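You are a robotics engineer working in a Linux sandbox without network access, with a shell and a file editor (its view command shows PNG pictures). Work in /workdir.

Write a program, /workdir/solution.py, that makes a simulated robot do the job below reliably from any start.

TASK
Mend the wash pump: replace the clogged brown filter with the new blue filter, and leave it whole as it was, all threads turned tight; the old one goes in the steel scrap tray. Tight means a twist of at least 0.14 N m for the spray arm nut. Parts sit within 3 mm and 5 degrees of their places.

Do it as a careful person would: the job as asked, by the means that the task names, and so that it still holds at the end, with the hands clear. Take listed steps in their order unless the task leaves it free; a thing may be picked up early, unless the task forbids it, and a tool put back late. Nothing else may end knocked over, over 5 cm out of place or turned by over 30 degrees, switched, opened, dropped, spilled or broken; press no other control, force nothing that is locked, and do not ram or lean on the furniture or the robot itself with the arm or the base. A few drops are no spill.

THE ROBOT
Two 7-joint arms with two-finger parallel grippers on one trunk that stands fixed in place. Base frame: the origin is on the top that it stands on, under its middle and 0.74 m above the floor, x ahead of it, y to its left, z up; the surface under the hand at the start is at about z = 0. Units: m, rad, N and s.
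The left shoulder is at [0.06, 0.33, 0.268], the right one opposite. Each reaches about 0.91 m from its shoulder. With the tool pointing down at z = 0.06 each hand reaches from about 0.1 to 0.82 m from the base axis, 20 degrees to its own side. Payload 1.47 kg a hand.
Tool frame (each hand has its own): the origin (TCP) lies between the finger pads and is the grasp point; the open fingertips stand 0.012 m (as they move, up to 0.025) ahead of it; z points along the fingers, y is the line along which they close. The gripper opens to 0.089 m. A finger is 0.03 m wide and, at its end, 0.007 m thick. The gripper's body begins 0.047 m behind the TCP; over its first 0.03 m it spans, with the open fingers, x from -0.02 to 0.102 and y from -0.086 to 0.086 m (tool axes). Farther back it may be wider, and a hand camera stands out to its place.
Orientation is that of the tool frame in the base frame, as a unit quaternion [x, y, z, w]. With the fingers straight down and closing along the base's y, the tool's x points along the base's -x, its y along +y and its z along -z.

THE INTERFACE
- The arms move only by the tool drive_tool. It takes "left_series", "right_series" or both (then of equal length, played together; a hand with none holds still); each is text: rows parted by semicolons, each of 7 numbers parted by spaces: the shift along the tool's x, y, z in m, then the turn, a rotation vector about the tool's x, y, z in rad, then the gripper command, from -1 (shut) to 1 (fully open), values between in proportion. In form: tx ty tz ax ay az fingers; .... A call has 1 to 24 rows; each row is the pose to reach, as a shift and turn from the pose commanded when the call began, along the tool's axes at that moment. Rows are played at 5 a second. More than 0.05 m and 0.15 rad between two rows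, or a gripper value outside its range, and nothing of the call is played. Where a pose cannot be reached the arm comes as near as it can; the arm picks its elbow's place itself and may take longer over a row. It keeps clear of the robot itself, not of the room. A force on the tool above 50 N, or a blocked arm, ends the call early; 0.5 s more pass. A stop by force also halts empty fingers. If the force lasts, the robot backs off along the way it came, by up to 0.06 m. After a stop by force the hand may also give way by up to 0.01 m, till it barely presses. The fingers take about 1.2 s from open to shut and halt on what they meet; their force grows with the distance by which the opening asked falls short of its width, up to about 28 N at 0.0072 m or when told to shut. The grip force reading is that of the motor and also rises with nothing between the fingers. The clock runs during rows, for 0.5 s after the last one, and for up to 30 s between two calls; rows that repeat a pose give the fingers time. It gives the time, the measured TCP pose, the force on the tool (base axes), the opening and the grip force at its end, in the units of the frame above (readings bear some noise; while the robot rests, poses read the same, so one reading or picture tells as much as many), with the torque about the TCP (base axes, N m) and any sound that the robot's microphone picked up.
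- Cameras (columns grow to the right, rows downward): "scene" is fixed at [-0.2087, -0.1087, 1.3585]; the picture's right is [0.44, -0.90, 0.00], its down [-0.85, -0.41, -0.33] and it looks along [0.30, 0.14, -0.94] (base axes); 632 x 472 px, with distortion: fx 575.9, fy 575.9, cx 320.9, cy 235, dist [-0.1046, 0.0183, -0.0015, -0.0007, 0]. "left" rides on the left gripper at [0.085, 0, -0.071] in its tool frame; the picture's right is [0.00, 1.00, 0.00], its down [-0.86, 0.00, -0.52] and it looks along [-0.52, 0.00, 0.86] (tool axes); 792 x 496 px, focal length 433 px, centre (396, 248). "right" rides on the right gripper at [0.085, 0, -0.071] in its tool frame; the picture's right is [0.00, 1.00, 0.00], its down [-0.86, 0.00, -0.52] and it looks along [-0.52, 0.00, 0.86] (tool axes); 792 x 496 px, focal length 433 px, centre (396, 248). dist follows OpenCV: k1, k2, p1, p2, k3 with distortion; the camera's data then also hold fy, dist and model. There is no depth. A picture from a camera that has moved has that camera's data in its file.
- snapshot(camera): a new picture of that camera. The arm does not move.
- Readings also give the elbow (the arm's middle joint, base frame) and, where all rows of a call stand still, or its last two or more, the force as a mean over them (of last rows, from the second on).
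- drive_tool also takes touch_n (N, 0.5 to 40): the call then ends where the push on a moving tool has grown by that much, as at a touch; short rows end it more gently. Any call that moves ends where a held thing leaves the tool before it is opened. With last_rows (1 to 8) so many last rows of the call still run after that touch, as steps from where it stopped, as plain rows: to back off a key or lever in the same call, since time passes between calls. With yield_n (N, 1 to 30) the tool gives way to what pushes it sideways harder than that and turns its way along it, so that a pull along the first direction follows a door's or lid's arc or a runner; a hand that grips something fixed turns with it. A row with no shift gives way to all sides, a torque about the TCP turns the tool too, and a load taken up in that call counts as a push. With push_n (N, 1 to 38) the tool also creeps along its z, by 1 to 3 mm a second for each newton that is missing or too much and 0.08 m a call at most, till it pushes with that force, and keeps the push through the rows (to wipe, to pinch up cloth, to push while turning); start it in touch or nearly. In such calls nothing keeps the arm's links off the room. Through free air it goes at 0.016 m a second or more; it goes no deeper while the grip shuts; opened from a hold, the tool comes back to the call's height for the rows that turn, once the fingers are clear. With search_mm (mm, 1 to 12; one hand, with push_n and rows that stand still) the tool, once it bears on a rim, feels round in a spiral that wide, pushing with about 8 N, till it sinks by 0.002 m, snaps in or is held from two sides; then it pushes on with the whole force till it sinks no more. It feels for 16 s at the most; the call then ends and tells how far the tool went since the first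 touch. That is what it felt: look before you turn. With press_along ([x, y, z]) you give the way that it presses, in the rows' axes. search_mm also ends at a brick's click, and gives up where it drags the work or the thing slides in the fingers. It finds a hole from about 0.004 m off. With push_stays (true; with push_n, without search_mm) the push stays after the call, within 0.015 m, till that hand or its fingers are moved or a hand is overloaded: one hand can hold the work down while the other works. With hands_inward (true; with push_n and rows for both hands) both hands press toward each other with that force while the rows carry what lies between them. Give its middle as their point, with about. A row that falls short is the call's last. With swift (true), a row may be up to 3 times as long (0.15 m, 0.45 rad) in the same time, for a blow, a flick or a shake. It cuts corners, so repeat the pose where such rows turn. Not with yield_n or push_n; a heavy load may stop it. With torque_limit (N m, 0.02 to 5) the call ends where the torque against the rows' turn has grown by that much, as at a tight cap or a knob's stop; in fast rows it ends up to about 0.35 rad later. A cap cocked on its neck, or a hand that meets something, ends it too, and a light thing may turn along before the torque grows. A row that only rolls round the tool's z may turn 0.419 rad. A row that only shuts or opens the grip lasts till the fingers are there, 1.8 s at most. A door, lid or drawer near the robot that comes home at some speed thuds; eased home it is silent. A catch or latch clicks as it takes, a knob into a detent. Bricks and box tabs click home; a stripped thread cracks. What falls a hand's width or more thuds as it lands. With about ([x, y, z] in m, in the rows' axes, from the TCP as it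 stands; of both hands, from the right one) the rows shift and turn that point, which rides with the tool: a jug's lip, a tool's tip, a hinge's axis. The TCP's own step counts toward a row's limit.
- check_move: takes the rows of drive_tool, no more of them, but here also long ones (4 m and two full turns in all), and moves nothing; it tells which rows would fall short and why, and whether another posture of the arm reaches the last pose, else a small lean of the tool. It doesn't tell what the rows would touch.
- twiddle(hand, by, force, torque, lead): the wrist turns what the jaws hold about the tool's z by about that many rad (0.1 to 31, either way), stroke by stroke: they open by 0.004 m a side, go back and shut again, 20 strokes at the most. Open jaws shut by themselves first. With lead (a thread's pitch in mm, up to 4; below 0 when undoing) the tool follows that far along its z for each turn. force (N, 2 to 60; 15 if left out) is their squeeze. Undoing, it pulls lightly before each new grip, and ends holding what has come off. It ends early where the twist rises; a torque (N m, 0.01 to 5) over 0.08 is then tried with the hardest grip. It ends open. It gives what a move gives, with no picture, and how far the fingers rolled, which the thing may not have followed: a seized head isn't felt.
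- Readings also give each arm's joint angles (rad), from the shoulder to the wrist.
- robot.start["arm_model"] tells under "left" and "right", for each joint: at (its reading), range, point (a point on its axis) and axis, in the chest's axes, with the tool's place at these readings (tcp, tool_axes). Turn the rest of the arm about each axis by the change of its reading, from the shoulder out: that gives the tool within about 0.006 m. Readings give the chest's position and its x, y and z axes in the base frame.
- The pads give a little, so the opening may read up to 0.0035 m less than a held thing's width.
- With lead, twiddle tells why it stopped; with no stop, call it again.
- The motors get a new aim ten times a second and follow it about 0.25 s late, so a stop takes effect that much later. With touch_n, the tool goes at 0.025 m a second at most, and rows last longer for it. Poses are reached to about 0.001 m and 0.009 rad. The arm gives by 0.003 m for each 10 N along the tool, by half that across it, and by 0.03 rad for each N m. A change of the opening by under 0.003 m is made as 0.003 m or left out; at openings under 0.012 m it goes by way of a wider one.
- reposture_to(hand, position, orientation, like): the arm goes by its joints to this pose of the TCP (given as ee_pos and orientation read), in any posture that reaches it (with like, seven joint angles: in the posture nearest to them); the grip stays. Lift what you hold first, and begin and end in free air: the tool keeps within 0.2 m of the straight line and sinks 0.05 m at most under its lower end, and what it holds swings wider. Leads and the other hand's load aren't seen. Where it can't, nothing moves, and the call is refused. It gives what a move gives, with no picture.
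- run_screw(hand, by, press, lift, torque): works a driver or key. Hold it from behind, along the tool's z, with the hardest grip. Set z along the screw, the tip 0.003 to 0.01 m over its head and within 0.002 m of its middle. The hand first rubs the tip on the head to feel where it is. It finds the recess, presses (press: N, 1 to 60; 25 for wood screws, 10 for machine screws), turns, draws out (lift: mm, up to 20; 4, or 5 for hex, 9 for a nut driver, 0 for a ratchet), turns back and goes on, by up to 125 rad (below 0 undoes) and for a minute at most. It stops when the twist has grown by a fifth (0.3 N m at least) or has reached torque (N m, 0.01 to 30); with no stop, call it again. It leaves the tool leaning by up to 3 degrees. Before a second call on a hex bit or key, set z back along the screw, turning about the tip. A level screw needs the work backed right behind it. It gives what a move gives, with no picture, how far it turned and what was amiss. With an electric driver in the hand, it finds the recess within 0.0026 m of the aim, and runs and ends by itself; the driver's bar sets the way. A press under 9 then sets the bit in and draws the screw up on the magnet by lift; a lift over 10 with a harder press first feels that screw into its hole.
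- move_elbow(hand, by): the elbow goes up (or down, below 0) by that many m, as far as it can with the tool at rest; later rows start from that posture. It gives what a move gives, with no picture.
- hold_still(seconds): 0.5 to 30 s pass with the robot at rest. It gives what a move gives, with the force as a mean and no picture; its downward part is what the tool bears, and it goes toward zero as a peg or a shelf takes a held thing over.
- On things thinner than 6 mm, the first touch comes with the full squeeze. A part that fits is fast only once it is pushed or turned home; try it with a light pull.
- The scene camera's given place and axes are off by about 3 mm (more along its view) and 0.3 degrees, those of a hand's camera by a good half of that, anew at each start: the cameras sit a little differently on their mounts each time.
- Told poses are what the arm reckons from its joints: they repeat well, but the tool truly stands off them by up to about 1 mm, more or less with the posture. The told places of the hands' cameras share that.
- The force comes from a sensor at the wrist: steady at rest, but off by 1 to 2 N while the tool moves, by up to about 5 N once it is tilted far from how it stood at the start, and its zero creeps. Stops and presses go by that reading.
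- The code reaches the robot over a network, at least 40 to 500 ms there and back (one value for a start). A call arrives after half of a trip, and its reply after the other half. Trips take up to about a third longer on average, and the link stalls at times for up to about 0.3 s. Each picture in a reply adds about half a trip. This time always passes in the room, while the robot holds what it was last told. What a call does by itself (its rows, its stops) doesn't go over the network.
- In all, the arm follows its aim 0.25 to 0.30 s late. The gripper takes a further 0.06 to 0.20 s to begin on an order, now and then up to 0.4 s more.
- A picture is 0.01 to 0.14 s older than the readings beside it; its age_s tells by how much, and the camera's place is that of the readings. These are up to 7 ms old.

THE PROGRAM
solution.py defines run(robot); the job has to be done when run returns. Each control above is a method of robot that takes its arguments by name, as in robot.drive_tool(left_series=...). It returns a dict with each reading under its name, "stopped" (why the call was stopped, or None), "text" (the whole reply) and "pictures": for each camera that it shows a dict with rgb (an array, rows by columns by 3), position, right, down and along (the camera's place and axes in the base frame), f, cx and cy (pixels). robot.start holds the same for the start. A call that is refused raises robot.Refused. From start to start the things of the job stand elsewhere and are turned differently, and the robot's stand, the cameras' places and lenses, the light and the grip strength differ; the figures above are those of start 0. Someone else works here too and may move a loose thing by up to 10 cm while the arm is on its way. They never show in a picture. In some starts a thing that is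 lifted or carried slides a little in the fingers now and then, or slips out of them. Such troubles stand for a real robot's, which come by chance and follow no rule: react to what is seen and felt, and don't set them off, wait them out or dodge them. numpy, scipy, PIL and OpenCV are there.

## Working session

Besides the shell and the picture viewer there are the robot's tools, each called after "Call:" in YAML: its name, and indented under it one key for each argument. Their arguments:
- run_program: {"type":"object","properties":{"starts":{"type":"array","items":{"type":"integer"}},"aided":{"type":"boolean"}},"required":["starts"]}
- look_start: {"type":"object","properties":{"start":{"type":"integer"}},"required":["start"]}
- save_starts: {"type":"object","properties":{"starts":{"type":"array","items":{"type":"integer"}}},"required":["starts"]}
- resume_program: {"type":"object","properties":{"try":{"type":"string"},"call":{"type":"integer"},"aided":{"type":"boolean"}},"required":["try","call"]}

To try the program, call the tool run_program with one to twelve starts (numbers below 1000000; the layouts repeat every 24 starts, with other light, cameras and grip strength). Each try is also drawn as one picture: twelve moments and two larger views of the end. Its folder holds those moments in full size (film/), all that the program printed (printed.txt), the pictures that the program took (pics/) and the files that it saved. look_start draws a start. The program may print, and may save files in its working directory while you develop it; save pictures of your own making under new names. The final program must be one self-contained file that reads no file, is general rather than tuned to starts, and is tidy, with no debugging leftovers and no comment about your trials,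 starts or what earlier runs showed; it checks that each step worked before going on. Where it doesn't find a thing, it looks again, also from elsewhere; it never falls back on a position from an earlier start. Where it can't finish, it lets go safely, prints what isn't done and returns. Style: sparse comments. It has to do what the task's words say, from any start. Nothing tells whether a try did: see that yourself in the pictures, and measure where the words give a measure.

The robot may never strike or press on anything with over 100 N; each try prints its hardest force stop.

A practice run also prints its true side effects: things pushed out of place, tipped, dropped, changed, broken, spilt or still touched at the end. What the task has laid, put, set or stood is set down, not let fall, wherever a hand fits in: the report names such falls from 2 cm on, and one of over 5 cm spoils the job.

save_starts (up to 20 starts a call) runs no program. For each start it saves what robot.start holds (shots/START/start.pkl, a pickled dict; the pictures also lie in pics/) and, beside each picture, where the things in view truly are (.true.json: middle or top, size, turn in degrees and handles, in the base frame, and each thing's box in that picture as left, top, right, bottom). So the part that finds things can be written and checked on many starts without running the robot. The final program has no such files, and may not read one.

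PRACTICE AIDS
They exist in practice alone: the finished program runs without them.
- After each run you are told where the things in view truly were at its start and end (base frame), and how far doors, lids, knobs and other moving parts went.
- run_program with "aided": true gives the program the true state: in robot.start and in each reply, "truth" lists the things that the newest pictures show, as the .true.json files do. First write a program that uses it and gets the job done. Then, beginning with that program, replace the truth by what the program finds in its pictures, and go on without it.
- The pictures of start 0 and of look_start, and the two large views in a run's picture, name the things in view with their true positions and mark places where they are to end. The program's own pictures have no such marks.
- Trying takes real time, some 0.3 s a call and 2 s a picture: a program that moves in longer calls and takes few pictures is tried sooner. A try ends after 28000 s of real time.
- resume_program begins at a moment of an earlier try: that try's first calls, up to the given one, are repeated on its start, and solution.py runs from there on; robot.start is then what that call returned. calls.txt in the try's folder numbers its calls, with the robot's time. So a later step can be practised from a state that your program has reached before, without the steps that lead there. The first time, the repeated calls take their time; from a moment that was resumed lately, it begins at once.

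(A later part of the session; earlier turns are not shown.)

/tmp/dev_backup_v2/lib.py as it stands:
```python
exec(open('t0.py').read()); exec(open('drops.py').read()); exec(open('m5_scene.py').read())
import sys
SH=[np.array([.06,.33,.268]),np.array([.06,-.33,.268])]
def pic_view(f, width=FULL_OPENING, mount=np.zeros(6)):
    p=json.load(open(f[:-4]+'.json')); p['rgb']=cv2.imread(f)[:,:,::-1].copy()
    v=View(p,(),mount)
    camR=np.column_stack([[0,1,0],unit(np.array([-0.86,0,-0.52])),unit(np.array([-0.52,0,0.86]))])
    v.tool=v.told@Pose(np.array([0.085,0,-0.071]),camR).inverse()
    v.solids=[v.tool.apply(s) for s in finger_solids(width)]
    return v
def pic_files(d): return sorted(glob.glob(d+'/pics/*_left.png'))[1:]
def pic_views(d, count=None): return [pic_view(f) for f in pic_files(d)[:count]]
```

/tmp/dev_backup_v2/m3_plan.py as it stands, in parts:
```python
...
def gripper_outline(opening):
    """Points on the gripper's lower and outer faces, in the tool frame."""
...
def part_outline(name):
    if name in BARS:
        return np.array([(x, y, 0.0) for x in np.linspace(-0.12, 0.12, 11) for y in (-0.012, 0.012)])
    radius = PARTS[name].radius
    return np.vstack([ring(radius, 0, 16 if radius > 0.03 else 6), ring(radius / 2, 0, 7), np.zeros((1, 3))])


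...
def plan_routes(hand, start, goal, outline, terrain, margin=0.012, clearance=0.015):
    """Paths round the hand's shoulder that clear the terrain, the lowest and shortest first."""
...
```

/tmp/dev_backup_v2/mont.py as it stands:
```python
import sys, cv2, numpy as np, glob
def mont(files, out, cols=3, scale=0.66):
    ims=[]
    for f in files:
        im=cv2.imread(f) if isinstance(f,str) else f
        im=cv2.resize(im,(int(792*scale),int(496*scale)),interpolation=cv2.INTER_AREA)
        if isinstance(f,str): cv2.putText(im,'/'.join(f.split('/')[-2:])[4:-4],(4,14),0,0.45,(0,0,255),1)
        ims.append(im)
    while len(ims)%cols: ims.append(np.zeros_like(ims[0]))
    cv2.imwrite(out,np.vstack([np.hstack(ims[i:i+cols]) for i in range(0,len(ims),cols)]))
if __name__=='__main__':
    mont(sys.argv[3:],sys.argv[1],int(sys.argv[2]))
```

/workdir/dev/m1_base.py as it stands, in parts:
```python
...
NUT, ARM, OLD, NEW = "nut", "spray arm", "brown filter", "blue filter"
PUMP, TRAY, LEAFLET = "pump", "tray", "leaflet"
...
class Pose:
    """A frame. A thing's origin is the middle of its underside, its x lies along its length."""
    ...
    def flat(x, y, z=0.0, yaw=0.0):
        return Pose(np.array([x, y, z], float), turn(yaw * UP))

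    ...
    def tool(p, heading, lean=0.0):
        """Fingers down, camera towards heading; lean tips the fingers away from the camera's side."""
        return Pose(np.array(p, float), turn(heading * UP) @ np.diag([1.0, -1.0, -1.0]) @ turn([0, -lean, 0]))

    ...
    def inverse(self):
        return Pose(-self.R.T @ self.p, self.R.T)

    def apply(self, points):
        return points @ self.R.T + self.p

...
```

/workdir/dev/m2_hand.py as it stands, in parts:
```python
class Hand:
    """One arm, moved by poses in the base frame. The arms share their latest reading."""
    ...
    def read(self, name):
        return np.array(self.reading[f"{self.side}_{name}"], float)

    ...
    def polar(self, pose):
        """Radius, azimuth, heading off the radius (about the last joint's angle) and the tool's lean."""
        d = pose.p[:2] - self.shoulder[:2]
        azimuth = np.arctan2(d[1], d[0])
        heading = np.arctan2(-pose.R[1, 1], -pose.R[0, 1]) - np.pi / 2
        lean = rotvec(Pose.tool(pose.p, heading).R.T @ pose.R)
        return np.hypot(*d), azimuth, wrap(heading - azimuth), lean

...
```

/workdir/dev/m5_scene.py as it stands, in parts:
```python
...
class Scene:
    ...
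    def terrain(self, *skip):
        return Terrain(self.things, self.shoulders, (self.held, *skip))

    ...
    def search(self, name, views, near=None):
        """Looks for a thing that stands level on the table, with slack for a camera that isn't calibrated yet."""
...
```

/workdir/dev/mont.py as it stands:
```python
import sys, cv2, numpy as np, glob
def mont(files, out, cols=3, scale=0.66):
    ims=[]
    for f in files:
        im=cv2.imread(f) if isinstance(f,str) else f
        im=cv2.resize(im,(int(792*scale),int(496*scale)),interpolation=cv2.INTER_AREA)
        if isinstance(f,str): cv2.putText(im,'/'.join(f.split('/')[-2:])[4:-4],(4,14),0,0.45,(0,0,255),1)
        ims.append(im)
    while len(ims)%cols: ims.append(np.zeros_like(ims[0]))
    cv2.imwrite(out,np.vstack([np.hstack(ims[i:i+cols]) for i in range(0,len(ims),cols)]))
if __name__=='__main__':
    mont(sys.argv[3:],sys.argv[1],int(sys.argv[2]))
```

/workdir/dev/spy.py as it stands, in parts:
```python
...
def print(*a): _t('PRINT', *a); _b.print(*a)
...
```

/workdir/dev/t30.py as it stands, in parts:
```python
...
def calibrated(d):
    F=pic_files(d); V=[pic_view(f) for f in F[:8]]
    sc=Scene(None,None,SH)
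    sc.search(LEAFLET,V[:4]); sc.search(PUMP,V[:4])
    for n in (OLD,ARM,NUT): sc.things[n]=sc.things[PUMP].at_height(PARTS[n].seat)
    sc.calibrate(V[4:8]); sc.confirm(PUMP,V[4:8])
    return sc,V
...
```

View /tmp/me.png

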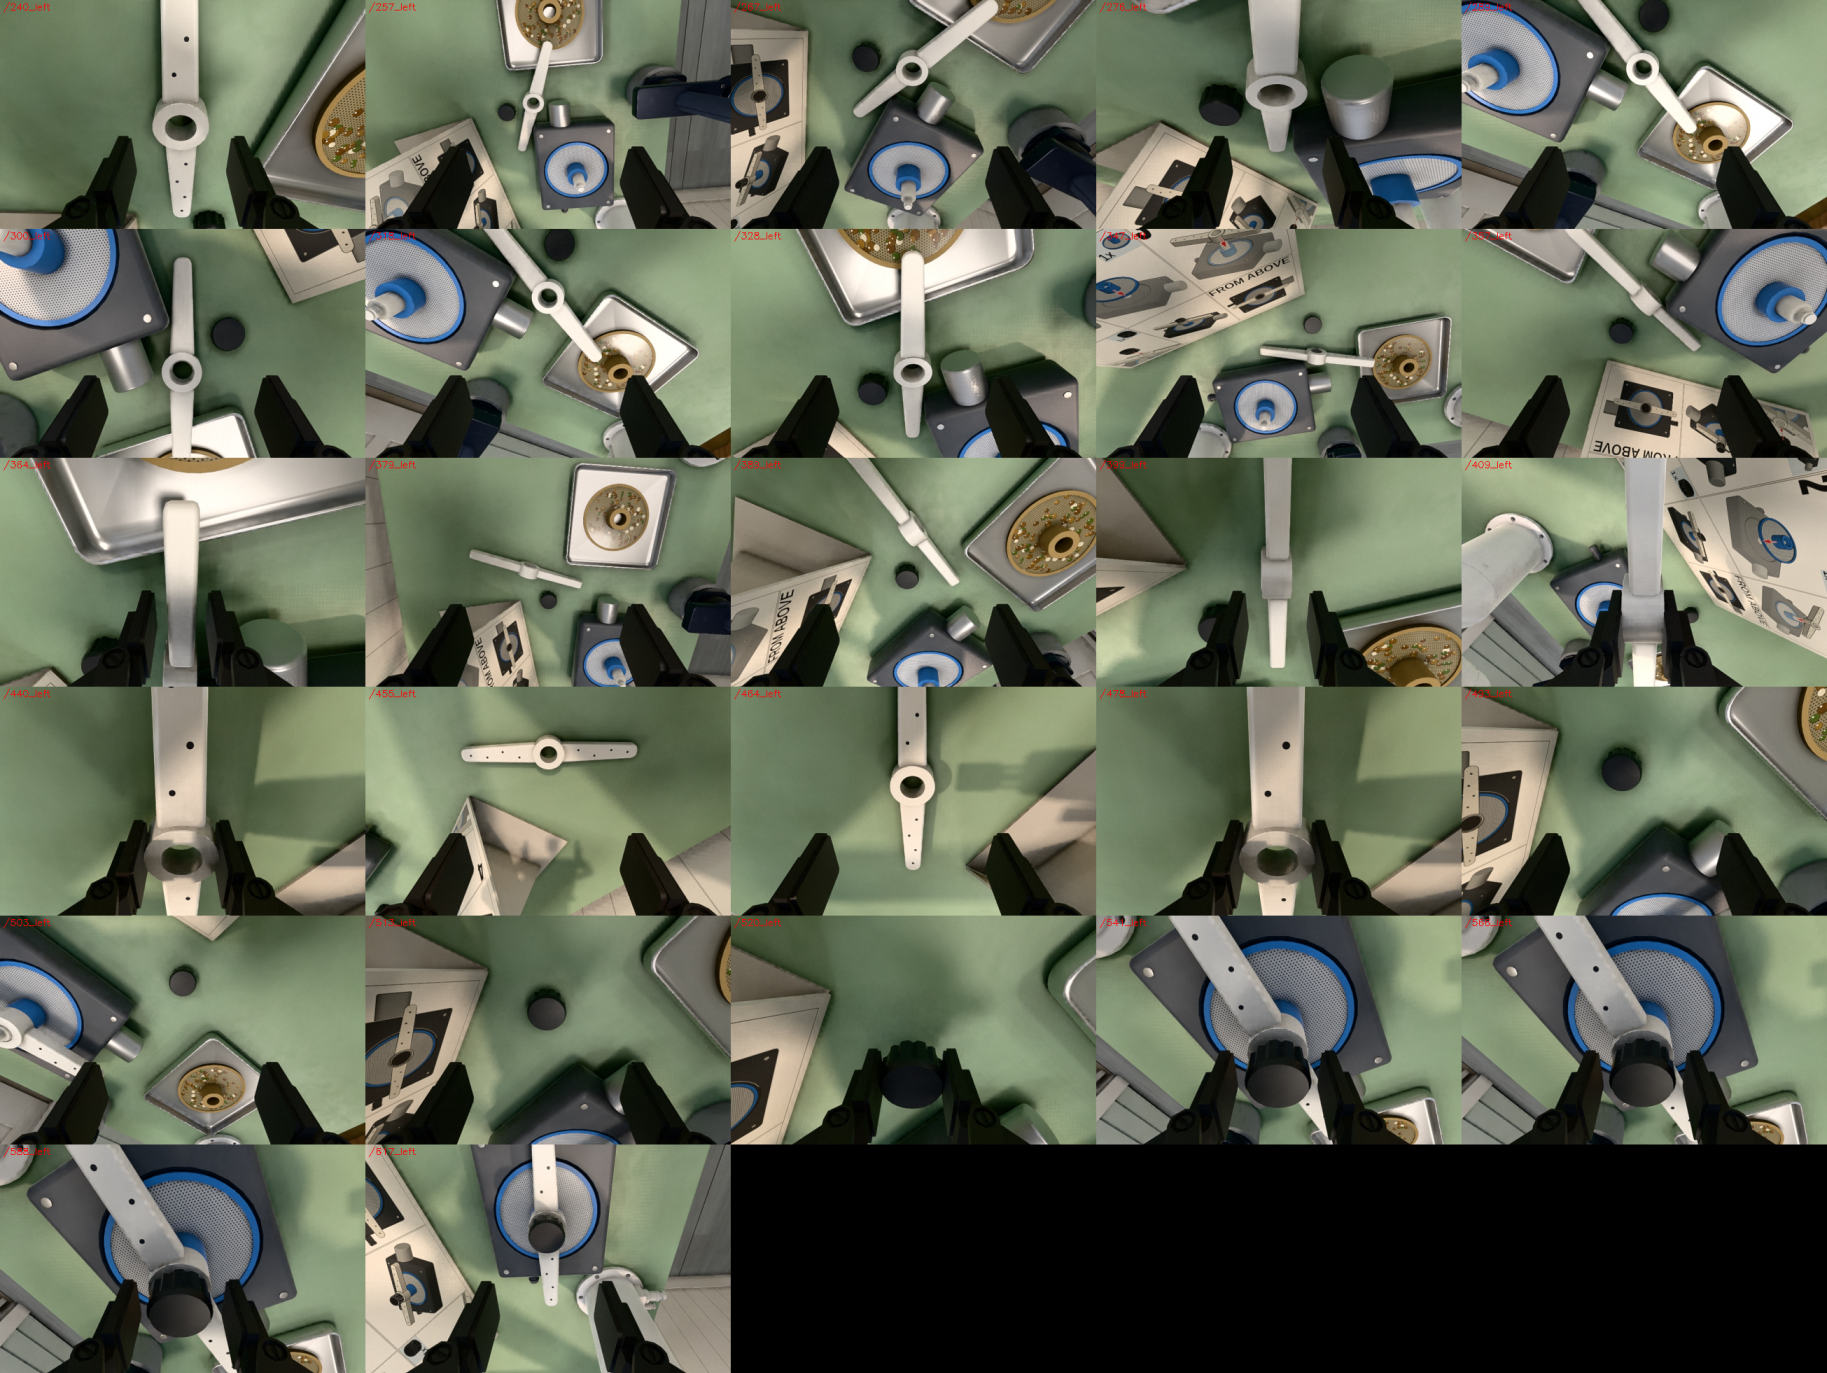

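Call:
run_program:
  starts: [5016,330192,5014,72,5025,5019]

```text
start 5016: the program ran to its end; ended at 489 s after 320 calls; force stops 0; side effects: none; picture: runs/043_start5016/film.png
truly, at the start (base frame, m): blue filter middle [0.314, 0.475, 0.015], turned 3.0 degrees; white spray arm middle [0.17, 0.15, 0.087], turned -90.0 degrees; spray arm nut middle [0.17, 0.15, 0.11], turned -90.0 degrees; clogged brown filter middle [0.17, 0.15, 0.061], turned -90.0 degrees; pump scrap top [0.2, -0.16, 0.004], turned -90.0 degrees; leaflet middle [0.488, 0.162, 0.133], turned -91.0 degrees; wash pump middle [0.17, 0.141, 0.057], turned -90.0 degrees
truly, at the end (base frame, m): blue filter middle [0.171, 0.151, 0.061], turned -86.0 degrees; white spray arm middle [0.171, 0.15, 0.087], turned -90.0 degrees; spray arm nut middle [0.17, 0.15, 0.11], turned -87.0 degrees; clogged brown filter middle [0.2, -0.161, 0.019], turned -106.0 degrees; pump scrap top [0.2, -0.16, 0.004], turned -90.0 degrees; wash pump middle [0.17, 0.142, 0.057], turned -90.0 degrees; leaflet middle [0.488, 0.162, 0.133], turned -91.0 degrees; steel scrap tray middle [0.2, -0.16, 0.011], turned -90.0 degrees
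The pump has its new filter, the nut is tight and the old filter is in the tray.

start 330192: the program ran to its end; ended at 472 s after 338 calls; force stops 0; side effects: none; picture: runs/043_start330192/film.png
truly, at the start (base frame, m): blue filter middle [0.314, 0.475, 0.015], turned 3.0 degrees; white spray arm middle [0.17, 0.15, 0.087], turned -90.0 degrees; spray arm nut middle [0.17, 0.15, 0.11], turned -90.0 degrees; clogged brown filter middle [0.17, 0.15, 0.061], turned -90.0 degrees; pump scrap top [0.2, -0.16, 0.004], turned -90.0 degrees; leaflet middle [0.488, 0.162, 0.133], turned -91.0 degrees; wash pump middle [0.17, 0.141, 0.057], turned -90.0 degrees; steel scrap tray middle [0.2, -0.16, 0.011], turned -90.0 degrees
truly, at the end (base frame, m): blue filter middle [0.17, 0.15, 0.061], turned -82.0 degrees; white spray arm middle [0.169, 0.149, 0.087], turned -90.0 degrees; spray arm nut middle [0.17, 0.15, 0.11], turned -90.0 degrees; clogged brown filter middle [0.201, -0.161, 0.019], turned -105.0 degrees; pump scrap top [0.2, -0.16, 0.004], turned -90.0 degrees; wash pump middle [0.17, 0.141, 0.057], turned -90.0 degrees; leaflet middle [0.488, 0.162, 0.133], turned -91.0 degrees; steel scrap tray middle [0.2, -0.16, 0.011], turned -90.0 degrees
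The pump has its new filter, the nut is tight and the old filter is in the tray.

start 5014: the program ran to its end; ended at 628 s after 366 calls; force stops 0; side effects: none; picture: runs/043_start5014/film.png
truly, at the start (base frame, m): blue filter middle [0.181, 0.473, 0.015], turned -147.0 degrees; white spray arm middle [0.17, 0.15, 0.087], turned -90.0 degrees; spray arm nut middle [0.17, 0.15, 0.11], turned -90.0 degrees; clogged brown filter middle [0.17, 0.15, 0.061], turned -90.0 degrees; pump scrap top [0.2, -0.16, 0.004], turned -90.0 degrees; leaflet middle [0.436, 0.254, 0.133], turned -77.0 degrees; wash pump middle [0.17, 0.141, 0.057], turned -90.0 degrees; steel scrap tray middle [0.2, -0.16, 0.011], turned -90.0 degrees
truly, at the end (base frame, m): blue filter middle [0.17, 0.15, 0.061], turned 106.0 degrees; white spray arm middle [0.17, 0.149, 0.087], turned -90.0 degrees; spray arm nut middle [0.17, 0.15, 0.11], turned -91.0 degrees; clogged brown filter middle [0.2, -0.161, 0.019], turned -106.0 degrees; pump scrap top [0.2, -0.16, 0.004], turned -90.0 degrees; wash pump middle [0.17, 0.141, 0.057], turned -90.0 degrees; leaflet middle [0.436, 0.254, 0.133], turned -77.0 degrees; steel scrap tray middle [0.2, -0.16, 0.011], turned -90.0 degrees
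The pump has its new filter, the nut is tight and the old filter is in the tray.

start 72: the program ran to its end; ended at 472 s after 337 calls; force stops 0; side effects: none; picture: runs/043_start72/film.png
truly, at the start (base frame, m): blue filter middle [0.314, 0.475, 0.015], turned 3.0 degrees; white spray arm middle [0.17, 0.15, 0.087], turned -90.0 degrees; spray arm nut middle [0.17, 0.15, 0.11], turned -90.0 degrees; clogged brown filter middle [0.17, 0.15, 0.061], turned -90.0 degrees; pump scrap top [0.2, -0.16, 0.004], turned -90.0 degrees; leaflet middle [0.488, 0.163, 0.133], turned -91.0 degrees; wash pump middle [0.17, 0.141, 0.057], turned -90.0 degrees
truly, at the end (base frame, m): blue filter middle [0.17, 0.149, 0.061], turned -85.0 degrees; white spray arm middle [0.171, 0.15, 0.087], turned -90.0 degrees; spray arm nut middle [0.17, 0.15, 0.11], turned -84.0 degrees; clogged brown filter middle [0.2, -0.161, 0.019], turned -106.0 degrees; pump scrap top [0.2, -0.16, 0.004], turned -90.0 degrees; wash pump middle [0.17, 0.142, 0.057], turned -90.0 degrees; leaflet middle [0.488, 0.163, 0.133], turned -91.0 degrees; steel scrap tray middle [0.2, -0.16, 0.011], turned -90.0 degrees
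The pump has its new filter, the nut is tight and the old filter is in the tray.

start 5025: the program ran to its end; ended at 635 s after 351 calls; force stops 0; side effects: none; picture: runs/043_start5025/film.png
truly, at the start (base frame, m): blue filter middle [0.178, 0.498, 0.015], turned -57.0 degrees; white spray arm middle [0.17, 0.15, 0.087], turned -90.0 degrees; spray arm nut middle [0.17, 0.15, 0.11], turned -90.0 degrees; clogged brown filter middle [0.17, 0.15, 0.061], turned -90.0 degrees; pump scrap top [0.2, -0.16, 0.004], turned -90.0 degrees; leaflet middle [0.47, 0.153, 0.133], turned -80.0 degrees; wash pump middle [0.17, 0.141, 0.057], turned -90.0 degrees; steel scrap tray middle [0.2, -0.16, 0.011], turned -90.0 degrees
truly, at the end (base frame, m): blue filter middle [0.17, 0.151, 0.061], turned -167.0 degrees; white spray arm middle [0.169, 0.15, 0.087], turned -90.0 degrees; spray arm nut middle [0.17, 0.15, 0.11], turned 168.0 degrees; clogged brown filter middle [0.2, -0.161, 0.019], turned -105.0 degrees; pump scrap top [0.2, -0.16, 0.004], turned -90.0 degrees; wash pump middle [0.17, 0.141, 0.057], turned -90.0 degrees; leaflet middle [0.47, 0.153, 0.133], turned -80.0 degrees; steel scrap tray middle [0.2, -0.16, 0.011], turned -90.0 degrees
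Trying again: the spray arm slipped out of the fingers.
The pump has its new filter, the nut is tight and the old filter is in the tray.

start 5019: the program ran to its end; ended at 526 s after 317 calls; force stops 0; side effects: none; picture: runs/043_start5019/film.png
truly, at the start (base frame, m): blue filter middle [0.218, 0.409, 0.015], turned 82.0 degrees; white spray arm middle [0.17, 0.15, 0.087], turned -90.0 degrees; spray arm nut middle [0.17, 0.15, 0.11], turned -90.0 degrees; clogged brown filter middle [0.17, 0.15, 0.061], turned -90.0 degrees; pump scrap top [0.2, -0.16, 0.004], turned -90.0 degrees; leaflet middle [0.464, 0.213, 0.133], turned -86.0 degrees; wash pump middle [0.17, 0.141, 0.057], turned -90.0 degrees; steel scrap tray middle [0.2, -0.16, 0.011], turned -90.0 degrees
truly, at the end (base frame, m): blue filter middle [0.171, 0.15, 0.061], turned -3.0 degrees; white spray arm middle [0.171, 0.151, 0.087], turned -90.0 degrees; spray arm nut middle [0.17, 0.151, 0.11], turned -86.0 degrees; clogged brown filter middle [0.2, -0.16, 0.019], turned -106.0 degrees; pump scrap top [0.2, -0.16, 0.004], turned -90.0 degrees; wash pump middle [0.17, 0.142, 0.057], turned -90.0 degrees; leaflet middle [0.464, 0.213, 0.133], turned -86.0 degrees; steel scrap tray middle [0.2, -0.16, 0.011], turned -90.0 degrees
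The pump has its new filter, the nut is tight and the old filter is in the tray.
```

```bash
cd /workdir/dev; cmp ../solution.py ../runs/043_start5016/solution.py && echo same as run 043; grep -c "_Spy" ../solution.py; grep -n "refit" ../solution.py; awk 'length>120' ../solution.py | wc -l; cp ../solution.py keep/v5_final.py; ls ../runs | tail -7; for s in 5016 330192 72; do ls ../runs/043_start$s/pics | grep left.png | sed 's/_left.png//' | tr '\n' ' '; echo; done; f=""; for s in 5016 330192 72; do f="$f $(ls ../runs/043_start$s/pics/*_left.png | sed -n '28,29p;44,46p')"; done; python mont.py /tmp/me.png 5 $f; python -c "
import cv2;i=cv2.imread('/tmp/me.png');cv2.imwrite('/tmp/me.png',cv2.resize(i,None,fx=0.65,fy=0.65,interpolation=cv2.INTER_AREA))"
```

```text
same as run 043
0
654:def refit(name, pose, views, solids, reach=0.005, **limits):
745:        best = max((refit(self.held, (tool @ self.in_hand).shifted(-slide * UP), [view], [], 0.003, **limits)
763:        sighting = refit(name, self.things[name], views, self.solids(name), reach, **limits)
1431:        arm = refit(ARM, self.things[ARM], views, scene.solids(ARM), level=1e-5)
1454:            ("refit the spray arm", lambda: self.transfer(ARM, self.seat)),
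0
042_start5025
043_start330192
043_start5014
043_start5016
043_start5019
043_start5025
043_start72
000 007 010 014 017 021 025 029 033 037 039 041 049 060 069 076 085 096 107 118 127 137 142 147 151 154 159 163 168 173 178 182 185 189 192 201 205 207 209 213 216 225 228 232 238 241 245 254 257 259 261 265 268 278 284 293 298 304 309 318 326 335 355 359 362 
000 007 010 014 017 021 025 028 032 036 041 047 054 066 075 084 094 105 113 123 133 144 148 154 157 163 165 168 173 179 182 184 187 190 193 202 207 212 217 221 224 233 237 240 244 248 252 258 261 266 269 272 276 285 294 301 310 315 324 329 337 345 374 378 381 
000 007 010 014 017 021 025 028 032 036 042 048 056 067 078 088 099 110 119 129 140 150 154 160 163 166 169 172 177 183 186 192 196 199 203 208 213 218 223 227 230 239 242 247 250 254 258 267 270 272 274 277 281 287 294 301 310 318 325 331 340 345 373 376 380 
```

View /tmp/me.png

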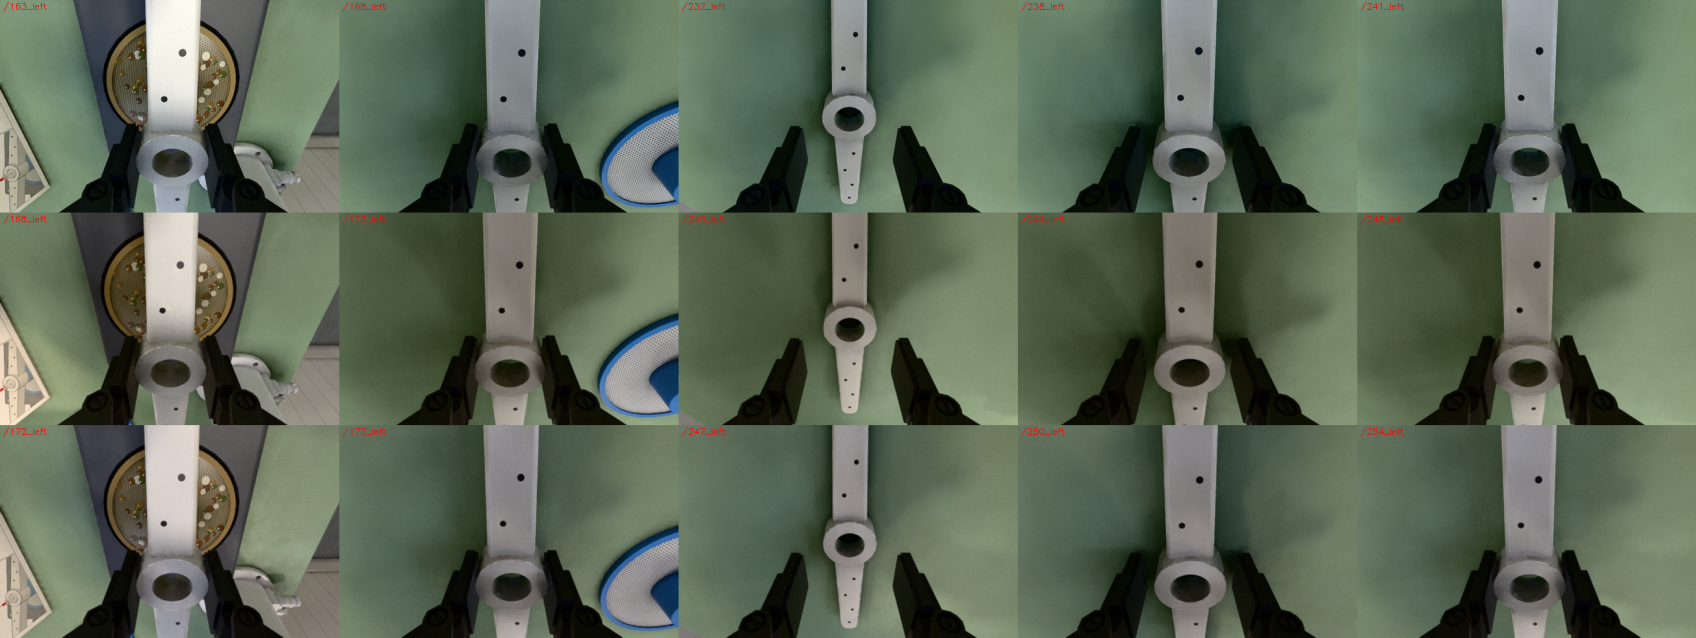

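```bash
cd /workdir/dev; grep -h "parking spray arm" ../runs/0[23]*/trace.txt | awk '{$1="";$2="";print}' | sort | uniq -c | sort -rn | head -30; echo; sed -n 258,268p ../runs/026_start72/calls2.txt | cut -c1-260; ls -d ../runs/*_start{0,24,48,72,120,144,168} 2>/dev/null | tr '\n' ' '
cat > t35.py <<'E'
__name__='x'
exec(open('t30.py').read()); exec(open('m2_hand.py').read())
np.set_printoptions(precision=3)
class R: start={'arm_model':{'left':{'point':[[.06,.33,0]]}},'chest position':[0,0,.268]}
hand=Hand(R,'left',{})
for d,(a,b) in (('042_start5016',(185,189)),('042_start5016',(259,264)),('040_start330192',(241,245))):
    d='../runs/'+d; sc,V=calibrated(d)
    sc.search(TRAY,V[:4]); sc.search(NEW,V[:4])
    if a>200: sc.things[NEW]=sc.things.pop(OLD)
    sc.things[NUT]=Pose.flat(0.27,0.02); sc.held=ARM; sc.in_hand=Pose.tool([0,0,0.026],0).inverse()
    A,B=(pic_view(f'{d}/pics/{k}_left.png').tool for k in (a,b))
    outline=np.vstack([gripper_outline(0.04),sc.in_hand.apply(part_outline(ARM))])
    route=plan_routes(hand,A,B,outline,sc.terrain())[0]
    print(d,a,b,'leaflet',sc.things[LEAFLET].p,np.degrees(sc.things[LEAFLET].yaw))
    for p in route:
        tips=(p@sc.in_hand).apply(np.array([[.12,0,0],[-.12,0,0]]))
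        r,az,roll,_=hand.polar(p)
        print('  tcp',p.p,'r %.3f az %4.0f roll %4.0f'%(r,np.degrees(az),np.degrees(roll)),'tips',tips[0],tips[1],'inner r %.3f'%np.hypot(*(tips-SH[0])[:,:2].T).min())
E
python t35.py
```

```text
      6   parking spray arm [0.33 0.12 0. ] 105
      5   parking spray arm [0.35 0.39 0. ] -165
      5   parking spray arm [0.33 0.01 0. ] 105
      5   parking spray arm [0.32 0. 0. ] 105
      4   parking spray arm [0.33 0.15 0. ] 90
      4   parking spray arm [0.33 0.15 0. ] -90
      3   parking spray arm [0.4 0.36 0. ] -150
      3   parking spray arm [0.35 0.39 0. ] 15
      3   parking spray arm [0.33 0.47 0. ] -135
      3   parking spray arm [0.33 0.01 0. ] -75
      3   parking spray arm [0.21 0.59 0. ] -120
      3   parking spray arm [0.19 0.6 0. ] -120
      2   parking spray arm [0.45 0.49 0. ] -165
      2   parking spray arm [0.41 0.4 0. ] -165
      2   parking spray arm [0.37 0.47 0. ] 165
      2   parking spray arm [0.36 0.41 0. ] -150
      2   parking spray arm [0.34 0.45 0. ] 30
      2   parking spray arm [0.34 0.2 0. ] 105
      2   parking spray arm [0.34 0.1 0. ] 120
      2   parking spray arm [0.33 0.47 0. ] 45
      2   parking spray arm [0.33 0.42 0. ] -165
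      2   parking spray arm [0.33 0.17 0. ] 105
      2   parking spray arm [0.27 0.55 0. ] 45
      2   parking spray arm [0.26 0.56 0. ] 45
      2   parking spray arm [0.26 0.56 0. ] -135
      2   parking spray arm [0.24 0.57 0. ] -120
      2   parking spray arm [ 0.38 -0.11 0. ] 105
      1   parking spray arm [0.45 0.48 0. ] 30
      1   parking spray arm [0.45 0.48 0. ] -165
      1   parking spray arm [0.45 0.48 0. ] -150

416 drive_tool find_again>views_from>travel t=737.9 [0.1448, 0.0843, 0.3308] q=[1.164, -0.958, -0.03, 2.536, 0.112, 1.356, -0.609] F=[0.1, 0.7, -0.1] T=[-0.09, 0.0, -0.01] w=0.0888   []
419 drive_tool find_again>views_from>travel t=742.1 [0.2633, 0.1696, 0.3292] q=[0.497, -0.979, 0.173, 2.541, 0.044, 1.351, 0.442] F=[-0.1, 0.4, 0.1] T=[-0.04, -0.05, -0.04] w=0.0888   []
422 drive_tool find_again>locate>examine>views_from>travel t=755.8 [0.3003, 0.1862, 0.2272] q=[0.108, -0.726, 0.363, 2.621, 0.251, 1.223, 1.36] F=[-0.1, 0.5, 0.1] T=[-0.04, -0.03, 0.0] w=0.0888   []
425 drive_tool find_again>locate>examine>views_from>travel t=760.3 [0.3005, 0.1867, 0.2274] q=[0.478, -0.682, 0.049, 2.632, 0.035, 1.189, -0.038] F=[-0.2, 0.6, 0.0] T=[-0.06, -0.04, 0.0] w=0.0888   []
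428 drive_tool find_again>locate>examine>views_from>travel t=764.7 [0.2996, 0.1867, 0.2272] q=[0.862, -0.709, -0.272, 2.627, -0.188, 1.21, -1.421] F=[0.0, 0.5, 0.1] T=[-0.05, -0.01, 0.0] w=0.0888   []
431 drive_tool fetch>take>approach>travel t=783.2 [0.3544, 0.1881, 0.1388] q=[0.665, 0.003, -0.321, 2.292, 0.161, 1.295, -0.77] F=[0.1, 0.7, -0.4] T=[-0.09, 0.05, 0.09] w=0.0888   []
433 drive_tool fetch>take>approach t=784.5 [0.3335, 0.1872, 0.0986] q=[0.672, 0.012, -0.304, 2.416, 0.183, 1.148, -0.778] F=[0.0, 0.9, -0.1] T=[-0.1, 0.01, 0.09] w=0.0557   []
434 drive_tool fetch>take>approach t=785.4 [0.3344, 0.1872, 0.0982] q=[0.67, 0.021, -0.304, 2.409, 0.187, 1.154, -0.794] F=[0.0, 0.5, -0.2] T=[-0.05, 0.03, 0.08] w=0.0557   []
436 drive_tool fetch>take>approach t=786.5 [0.3345, 0.1884, 0.0982] q=[0.668, 0.024, -0.305, 2.403, 0.185, 1.161, -0.784] F=[-0.1, 0.8, -0.2] T=[-0.08, 0.02, 0.09] w=0.0557   []
437 drive_tool fetch>take>approach t=789.2 [0.3137, 0.1879, 0.0576] q=[0.675, 0.063, -0.283, 2.508, 0.223, 1.011, -0.806] F=[0.1, 0.7, -0.2] T=[-0.07, 0.04, 0.09] w=0.0557   []
439 drive_tool fetch>take>grip t=790.9 [0.3141, 0.1879, 0.0579] q=[0.675, 0.063, -0.283, 2.506, 0.222, 1.012, -0.812] F=[0.5, 0.9, 0.1] T=[-0.1, 0.08, 0.1] w=0.04   []
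../runs/003_start0 ../runs/004_start0 ../runs/005_start0 ../runs/006_start0 ../runs/007_start0 ../runs/008_start0 ../runs/009_start0 ../runs/010_start0 ../runs/015_start24 ../runs/016_start48 ../runs/018_start48 ../runs/019_start48 ../runs/020_start48 ../runs/026_start72 ../runs/030_start120 ../runs/034_start144 ../runs/038_start168 ../runs/043_start72 ../runs/042_start5016 185 189 leaflet [0.49  0.159 0.   ] -90.64133119374155
  tcp [0.171 0.149 0.154] r 0.212 az  -59 roll  -31 tips [0.171 0.029 0.128] [0.171 0.269 0.128] inner r 0.126
  tcp [0.184 0.163 0.154] r 0.208 az  -53 roll  -30 tips [0.198 0.044 0.128] [0.17  0.283 0.128] inner r 0.120
  tcp [0.196 0.178 0.154] r 0.204 az  -48 roll  -29 tips [0.224 0.062 0.128] [0.168 0.295 0.128] inner r 0.114
  tcp [0.206 0.194 0.149] r 0.200 az  -43 roll  -27 tips [0.247 0.081 0.123] [0.165 0.307 0.124] inner r 0.108
  tcp [0.215 0.21  0.144] r 0.196 az  -38 roll  -26 tips [0.269 0.103 0.118] [0.162 0.318 0.119] inner r 0.103
  tcp [0.223 0.226 0.139] r 0.193 az  -32 roll  -24 tips [0.289 0.126 0.113] [0.158 0.327 0.113] inner r 0.098
  tcp [0.23  0.242 0.134] r 0.191 az  -27 roll  -23 tips [0.307 0.15  0.108] [0.153 0.335 0.108] inner r 0.093
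  tcp [0.236 0.259 0.129] r 0.190 az  -22 roll  -22 tips [0.323 0.176 0.103] [0.149 0.342 0.103] inner r 0.090
  tcp [0.241 0.275 0.124] r 0.190 az  -17 roll  -20 tips [0.337 0.203 0.098] [0.146 0.348 0.098] inner r 0.087
  tcp [0.246 0.292 0.119] r 0.190 az  -12 roll  -19 tips [0.35  0.231 0.093] [0.143 0.353 0.093] inner r 0.086
  tcp [0.251 0.309 0.114] r 0.192 az   -6 roll  -17 tips [0.361 0.26  0.088] [0.141 0.357 0.088] inner r 0.086
  tcp [0.255 0.326 0.109] r 0.195 az   -1 roll  -16 tips [0.37  0.29  0.082] [0.14  0.362 0.083] inner r 0.086
  tcp [0.259 0.344 0.103] r 0.199 az    4 roll  -15 tips [0.376 0.322 0.077] [0.141 0.366 0.077] inner r 0.088
  tcp [0.262 0.363 0.098] r 0.204 az    9 roll  -13 tips [0.381 0.354 0.072] [0.142 0.371 0.072] inner r 0.092
  tcp [0.264 0.383 0.093] r 0.211 az   14 roll  -12 tips [0.384 0.388 0.067] [0.144 0.377 0.067] inner r 0.096
  tcp [0.265 0.403 0.088] r 0.218 az   20 roll  -11 tips [0.384 0.423 0.062] [0.147 0.384 0.062] inner r 0.102
  tcp [0.265 0.425 0.083] r 0.226 az   25 roll   -9 tips [0.381 0.458 0.057] [0.15  0.393 0.057] inner r 0.110
  tcp [0.264 0.448 0.078] r 0.236 az   30 roll   -8 tips [0.375 0.494 0.052] [0.153 0.403 0.052] inner r 0.118
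  tcp [0.261 0.472 0.073] r 0.246 az   35 roll   -6 tips [0.366 0.53  0.047] [0.156 0.414 0.047] inner r 0.127
  tcp [0.255 0.497 0.068] r 0.257 az   41 roll   -5 tips [0.353 0.567 0.042] [0.157 0.427 0.041] inner r 0.138
  tcp [0.247 0.522 0.062] r 0.268 az   46 roll   -4 tips [0.336 0.603 0.037] [0.158 0.441 0.036] inner r 0.148
  tcp [0.236 0.547 0.057] r 0.280 az   51 roll   -2 tips [0.315 0.638 0.032] [0.157 0.457 0.031] inner r 0.160
  tcp [0.227 0.564 0.054] r 0.288 az   54 roll   -1 tips [0.299 0.66  0.028] [0.156 0.468 0.028] inner r 0.168
  tcp [0.217 0.581 0.051] r 0.296 az   58 roll   -0 tips [0.282 0.682 0.025] [0.153 0.479 0.024] inner r 0.176
  tcp [0.212 0.589 0.049] r 0.300 az   60 roll    0 tips [0.272 0.693 0.023] [0.151 0.485 0.023] inner r 0.180
  tcp [0.212 0.589 0.049] r 0.300 az   60 roll    0 tips [0.272 0.693 0.023] [0.151 0.485 0.023] inner r 0.180
../runs/042_start5016 259 264 leaflet [0.49  0.159 0.   ] -90.64133119374155
  tcp [0.212 0.59  0.056] r 0.302 az   60 roll   -2 tips [0.275 0.693 0.03 ] [0.149 0.489 0.029] inner r 0.182
  tcp [0.223 0.574 0.059] r 0.293 az   56 roll   -2 tips [0.294 0.671 0.034] [0.152 0.477 0.032] inner r 0.174
  tcp [0.233 0.557 0.062] r 0.285 az   53 roll   -3 tips [0.311 0.649 0.037] [0.155 0.466 0.035] inner r 0.166
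  tcp [0.244 0.532 0.067] r 0.274 az   48 roll   -5 tips [0.333 0.614 0.042] [0.156 0.451 0.04 ] inner r 0.154
  tcp [0.253 0.507 0.071] r 0.262 az   42 roll   -6 tips [0.351 0.578 0.046] [0.157 0.436 0.044] inner r 0.144
  tcp [0.26  0.482 0.076] r 0.251 az   37 roll   -8 tips [0.365 0.541 0.051] [0.156 0.423 0.049] inner r 0.133
  tcp [0.264 0.457 0.081] r 0.241 az   32 roll   -9 tips [0.375 0.504 0.056] [0.154 0.411 0.054] inner r 0.124
  tcp [0.266 0.434 0.086] r 0.231 az   27 roll  -11 tips [0.382 0.468 0.061] [0.151 0.401 0.059] inner r 0.115
  tcp [0.267 0.412 0.091] r 0.222 az   22 roll  -12 tips [0.385 0.432 0.066] [0.149 0.392 0.063] inner r 0.108
  tcp [0.266 0.39  0.095] r 0.215 az   16 roll  -13 tips [0.386 0.397 0.07 ] [0.146 0.384 0.068] inner r 0.102
  tcp [0.264 0.37  0.1  ] r 0.208 az   11 roll  -15 tips [0.384 0.363 0.075] [0.145 0.378 0.073] inner r 0.097
  tcp [0.261 0.351 0.105] r 0.202 az    6 roll  -16 tips [0.38 0.33 0.08] [0.143 0.372 0.078] inner r 0.094
  tcp [0.258 0.333 0.11 ] r 0.198 az    1 roll  -18 tips [0.373 0.298 0.085] [0.143 0.367 0.082] inner r 0.091
  tcp [0.254 0.315 0.114] r 0.195 az   -4 roll  -19 tips [0.364 0.267 0.09 ] [0.144 0.363 0.087] inner r 0.090
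  tcp [0.25  0.298 0.119] r 0.193 az  -10 roll  -21 tips [0.354 0.237 0.094] [0.146 0.358 0.092] inner r 0.091
  tcp [0.245 0.281 0.124] r 0.192 az  -15 roll  -22 tips [0.341 0.209 0.099] [0.149 0.353 0.097] inner r 0.092
  tcp [0.24  0.264 0.129] r 0.192 az  -20 roll  -23 tips [0.327 0.182 0.104] [0.153 0.347 0.101] inner r 0.095
  tcp [0.234 0.248 0.133] r 0.193 az  -25 roll  -25 tips [0.311 0.156 0.109] [0.157 0.34  0.106] inner r 0.098
  tcp [0.228 0.231 0.138] r 0.194 az  -30 roll  -26 tips [0.294 0.131 0.114] [0.162 0.331 0.111] inner r 0.102
  tcp [0.22  0.215 0.143] r 0.197 az  -36 roll  -28 tips [0.274 0.107 0.118] [0.166 0.322 0.115] inner r 0.107
  tcp [0.212 0.199 0.148] r 0.200 az  -41 roll  -29 tips [0.253 0.086 0.123] [0.171 0.311 0.12 ] inner r 0.112
  tcp [0.202 0.183 0.152] r 0.204 az  -46 roll  -31 tips [0.23  0.066 0.128] [0.174 0.299 0.125] inner r 0.118
  tcp [0.19  0.167 0.154] r 0.208 az  -51 roll  -32 tips [0.205 0.048 0.13 ] [0.176 0.286 0.127] inner r 0.124
  tcp [0.177 0.152 0.154] r 0.213 az  -57 roll  -33 tips [0.178 0.032 0.13 ] [0.177 0.272 0.126] inner r 0.131
  tcp [0.173 0.148 0.154] r 0.214 az  -58 roll  -34 tips [0.168 0.027 0.13 ] [0.177 0.267 0.126] inner r 0.133
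  tcp [0.173 0.148 0.153] r 0.214 az  -58 roll  -34 tips [0.168 0.027 0.129] [0.177 0.267 0.126] inner r 0.133
../runs/040_start330192 241 245 leaflet [ 0.489  0.162 -0.   ] -90.40350417333066
  tcp [0.209 0.59  0.056] r 0.300 az   60 roll    0 tips [0.268 0.695 0.029] [0.15  0.486 0.03 ] inner r 0.180
  tcp [0.22  0.574 0.059] r 0.292 az   57 roll   -1 tips [0.287 0.673 0.032] [0.153 0.474 0.034] inner r 0.172
  tcp [0.23  0.557 0.062] r 0.284 az   53 roll   -2 tips [0.304 0.651 0.036] [0.155 0.463 0.037] inner r 0.163
  tcp [0.242 0.532 0.067] r 0.271 az   48 roll   -3 tips [0.326 0.616 0.04 ] [0.157 0.447 0.042] inner r 0.152
  tcp [0.251 0.506 0.072] r 0.260 az   43 roll   -4 tips [0.345 0.581 0.045] [0.156 0.432 0.046] inner r 0.140
  tcp [0.257 0.481 0.077] r 0.248 az   38 roll   -6 tips [0.359 0.544 0.05 ] [0.155 0.418 0.051] inner r 0.129
  tcp [0.261 0.457 0.081] r 0.238 az   32 roll   -7 tips [0.37  0.508 0.055] [0.152 0.406 0.056] inner r 0.120
  tcp [0.263 0.434 0.086] r 0.228 az   27 roll   -9 tips [0.377 0.472 0.059] [0.149 0.395 0.061] inner r 0.111
  tcp [0.264 0.411 0.091] r 0.219 az   22 roll  -10 tips [0.381 0.436 0.064] [0.146 0.387 0.066] inner r 0.103
  tcp [0.263 0.39  0.096] r 0.211 az   17 roll  -11 tips [0.382 0.401 0.069] [0.143 0.379 0.07 ] inner r 0.096
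  tcp [0.26 0.37 0.1 ] r 0.204 az   11 roll  -13 tips [0.38  0.367 0.073] [0.14  0.373 0.075] inner r 0.091
  tcp [0.258 0.351 0.105] r 0.199 az    6 roll  -14 tips [0.376 0.334 0.078] [0.138 0.368 0.08 ] inner r 0.087
  tcp [0.254 0.333 0.11 ] r 0.194 az    1 roll  -15 tips [0.37  0.303 0.083] [0.138 0.363 0.085] inner r 0.084
  tcp [0.25  0.315 0.115] r 0.191 az   -4 roll  -17 tips [0.362 0.272 0.088] [0.138 0.359 0.09 ] inner r 0.083
  tcp [0.246 0.298 0.119] r 0.188 az  -10 roll  -18 tips [0.351 0.243 0.092] [0.139 0.354 0.094] inner r 0.083
  tcp [0.241 0.282 0.124] r 0.187 az  -15 roll  -19 tips [0.339 0.214 0.097] [0.141 0.35  0.099] inner r 0.084
  tcp [0.235 0.266 0.129] r 0.187 az  -20 roll  -21 tips [0.326 0.187 0.102] [0.145 0.345 0.104] inner r 0.086
  tcp [0.229 0.25  0.134] r 0.188 az  -25 roll  -22 tips [0.31  0.161 0.106] [0.148 0.338 0.109] inner r 0.089
  tcp [0.223 0.234 0.138] r 0.189 az  -31 roll  -24 tips [0.293 0.136 0.111] [0.152 0.331 0.114] inner r 0.092
  tcp [0.215 0.218 0.143] r 0.192 az  -36 roll  -25 tips [0.274 0.113 0.116] [0.157 0.323 0.118] inner r 0.097
  tcp [0.207 0.202 0.148] r 0.195 az  -41 roll  -26 tips [0.253 0.091 0.121] [0.161 0.313 0.123] inner r 0.102
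  tcp [0.197 0.186 0.153] r 0.198 az  -46 roll  -28 tips [0.23  0.071 0.125] [0.164 0.302 0.128] inner r 0.108
  tcp [0.186 0.171 0.154] r 0.202 az  -52 roll  -29 tips [0.205 0.053 0.127] [0.166 0.29  0.13 ] inner r 0.113
  tcp [0.173 0.157 0.154] r 0.207 az  -57 roll  -30 tips [0.179 0.037 0.127] [0.167 0.277 0.13 ] inner r 0.120
  tcp [0.169 0.152 0.154] r 0.208 az  -59 roll  -31 tips [0.169 0.033 0.127] [0.167 0.273 0.13 ] inner r 0.122
  tcp [0.169 0.152 0.152] r 0.208 az  -59 roll  -31 tips [0.169 0.033 0.125] [0.167 0.273 0.128] inner r 0.122
```

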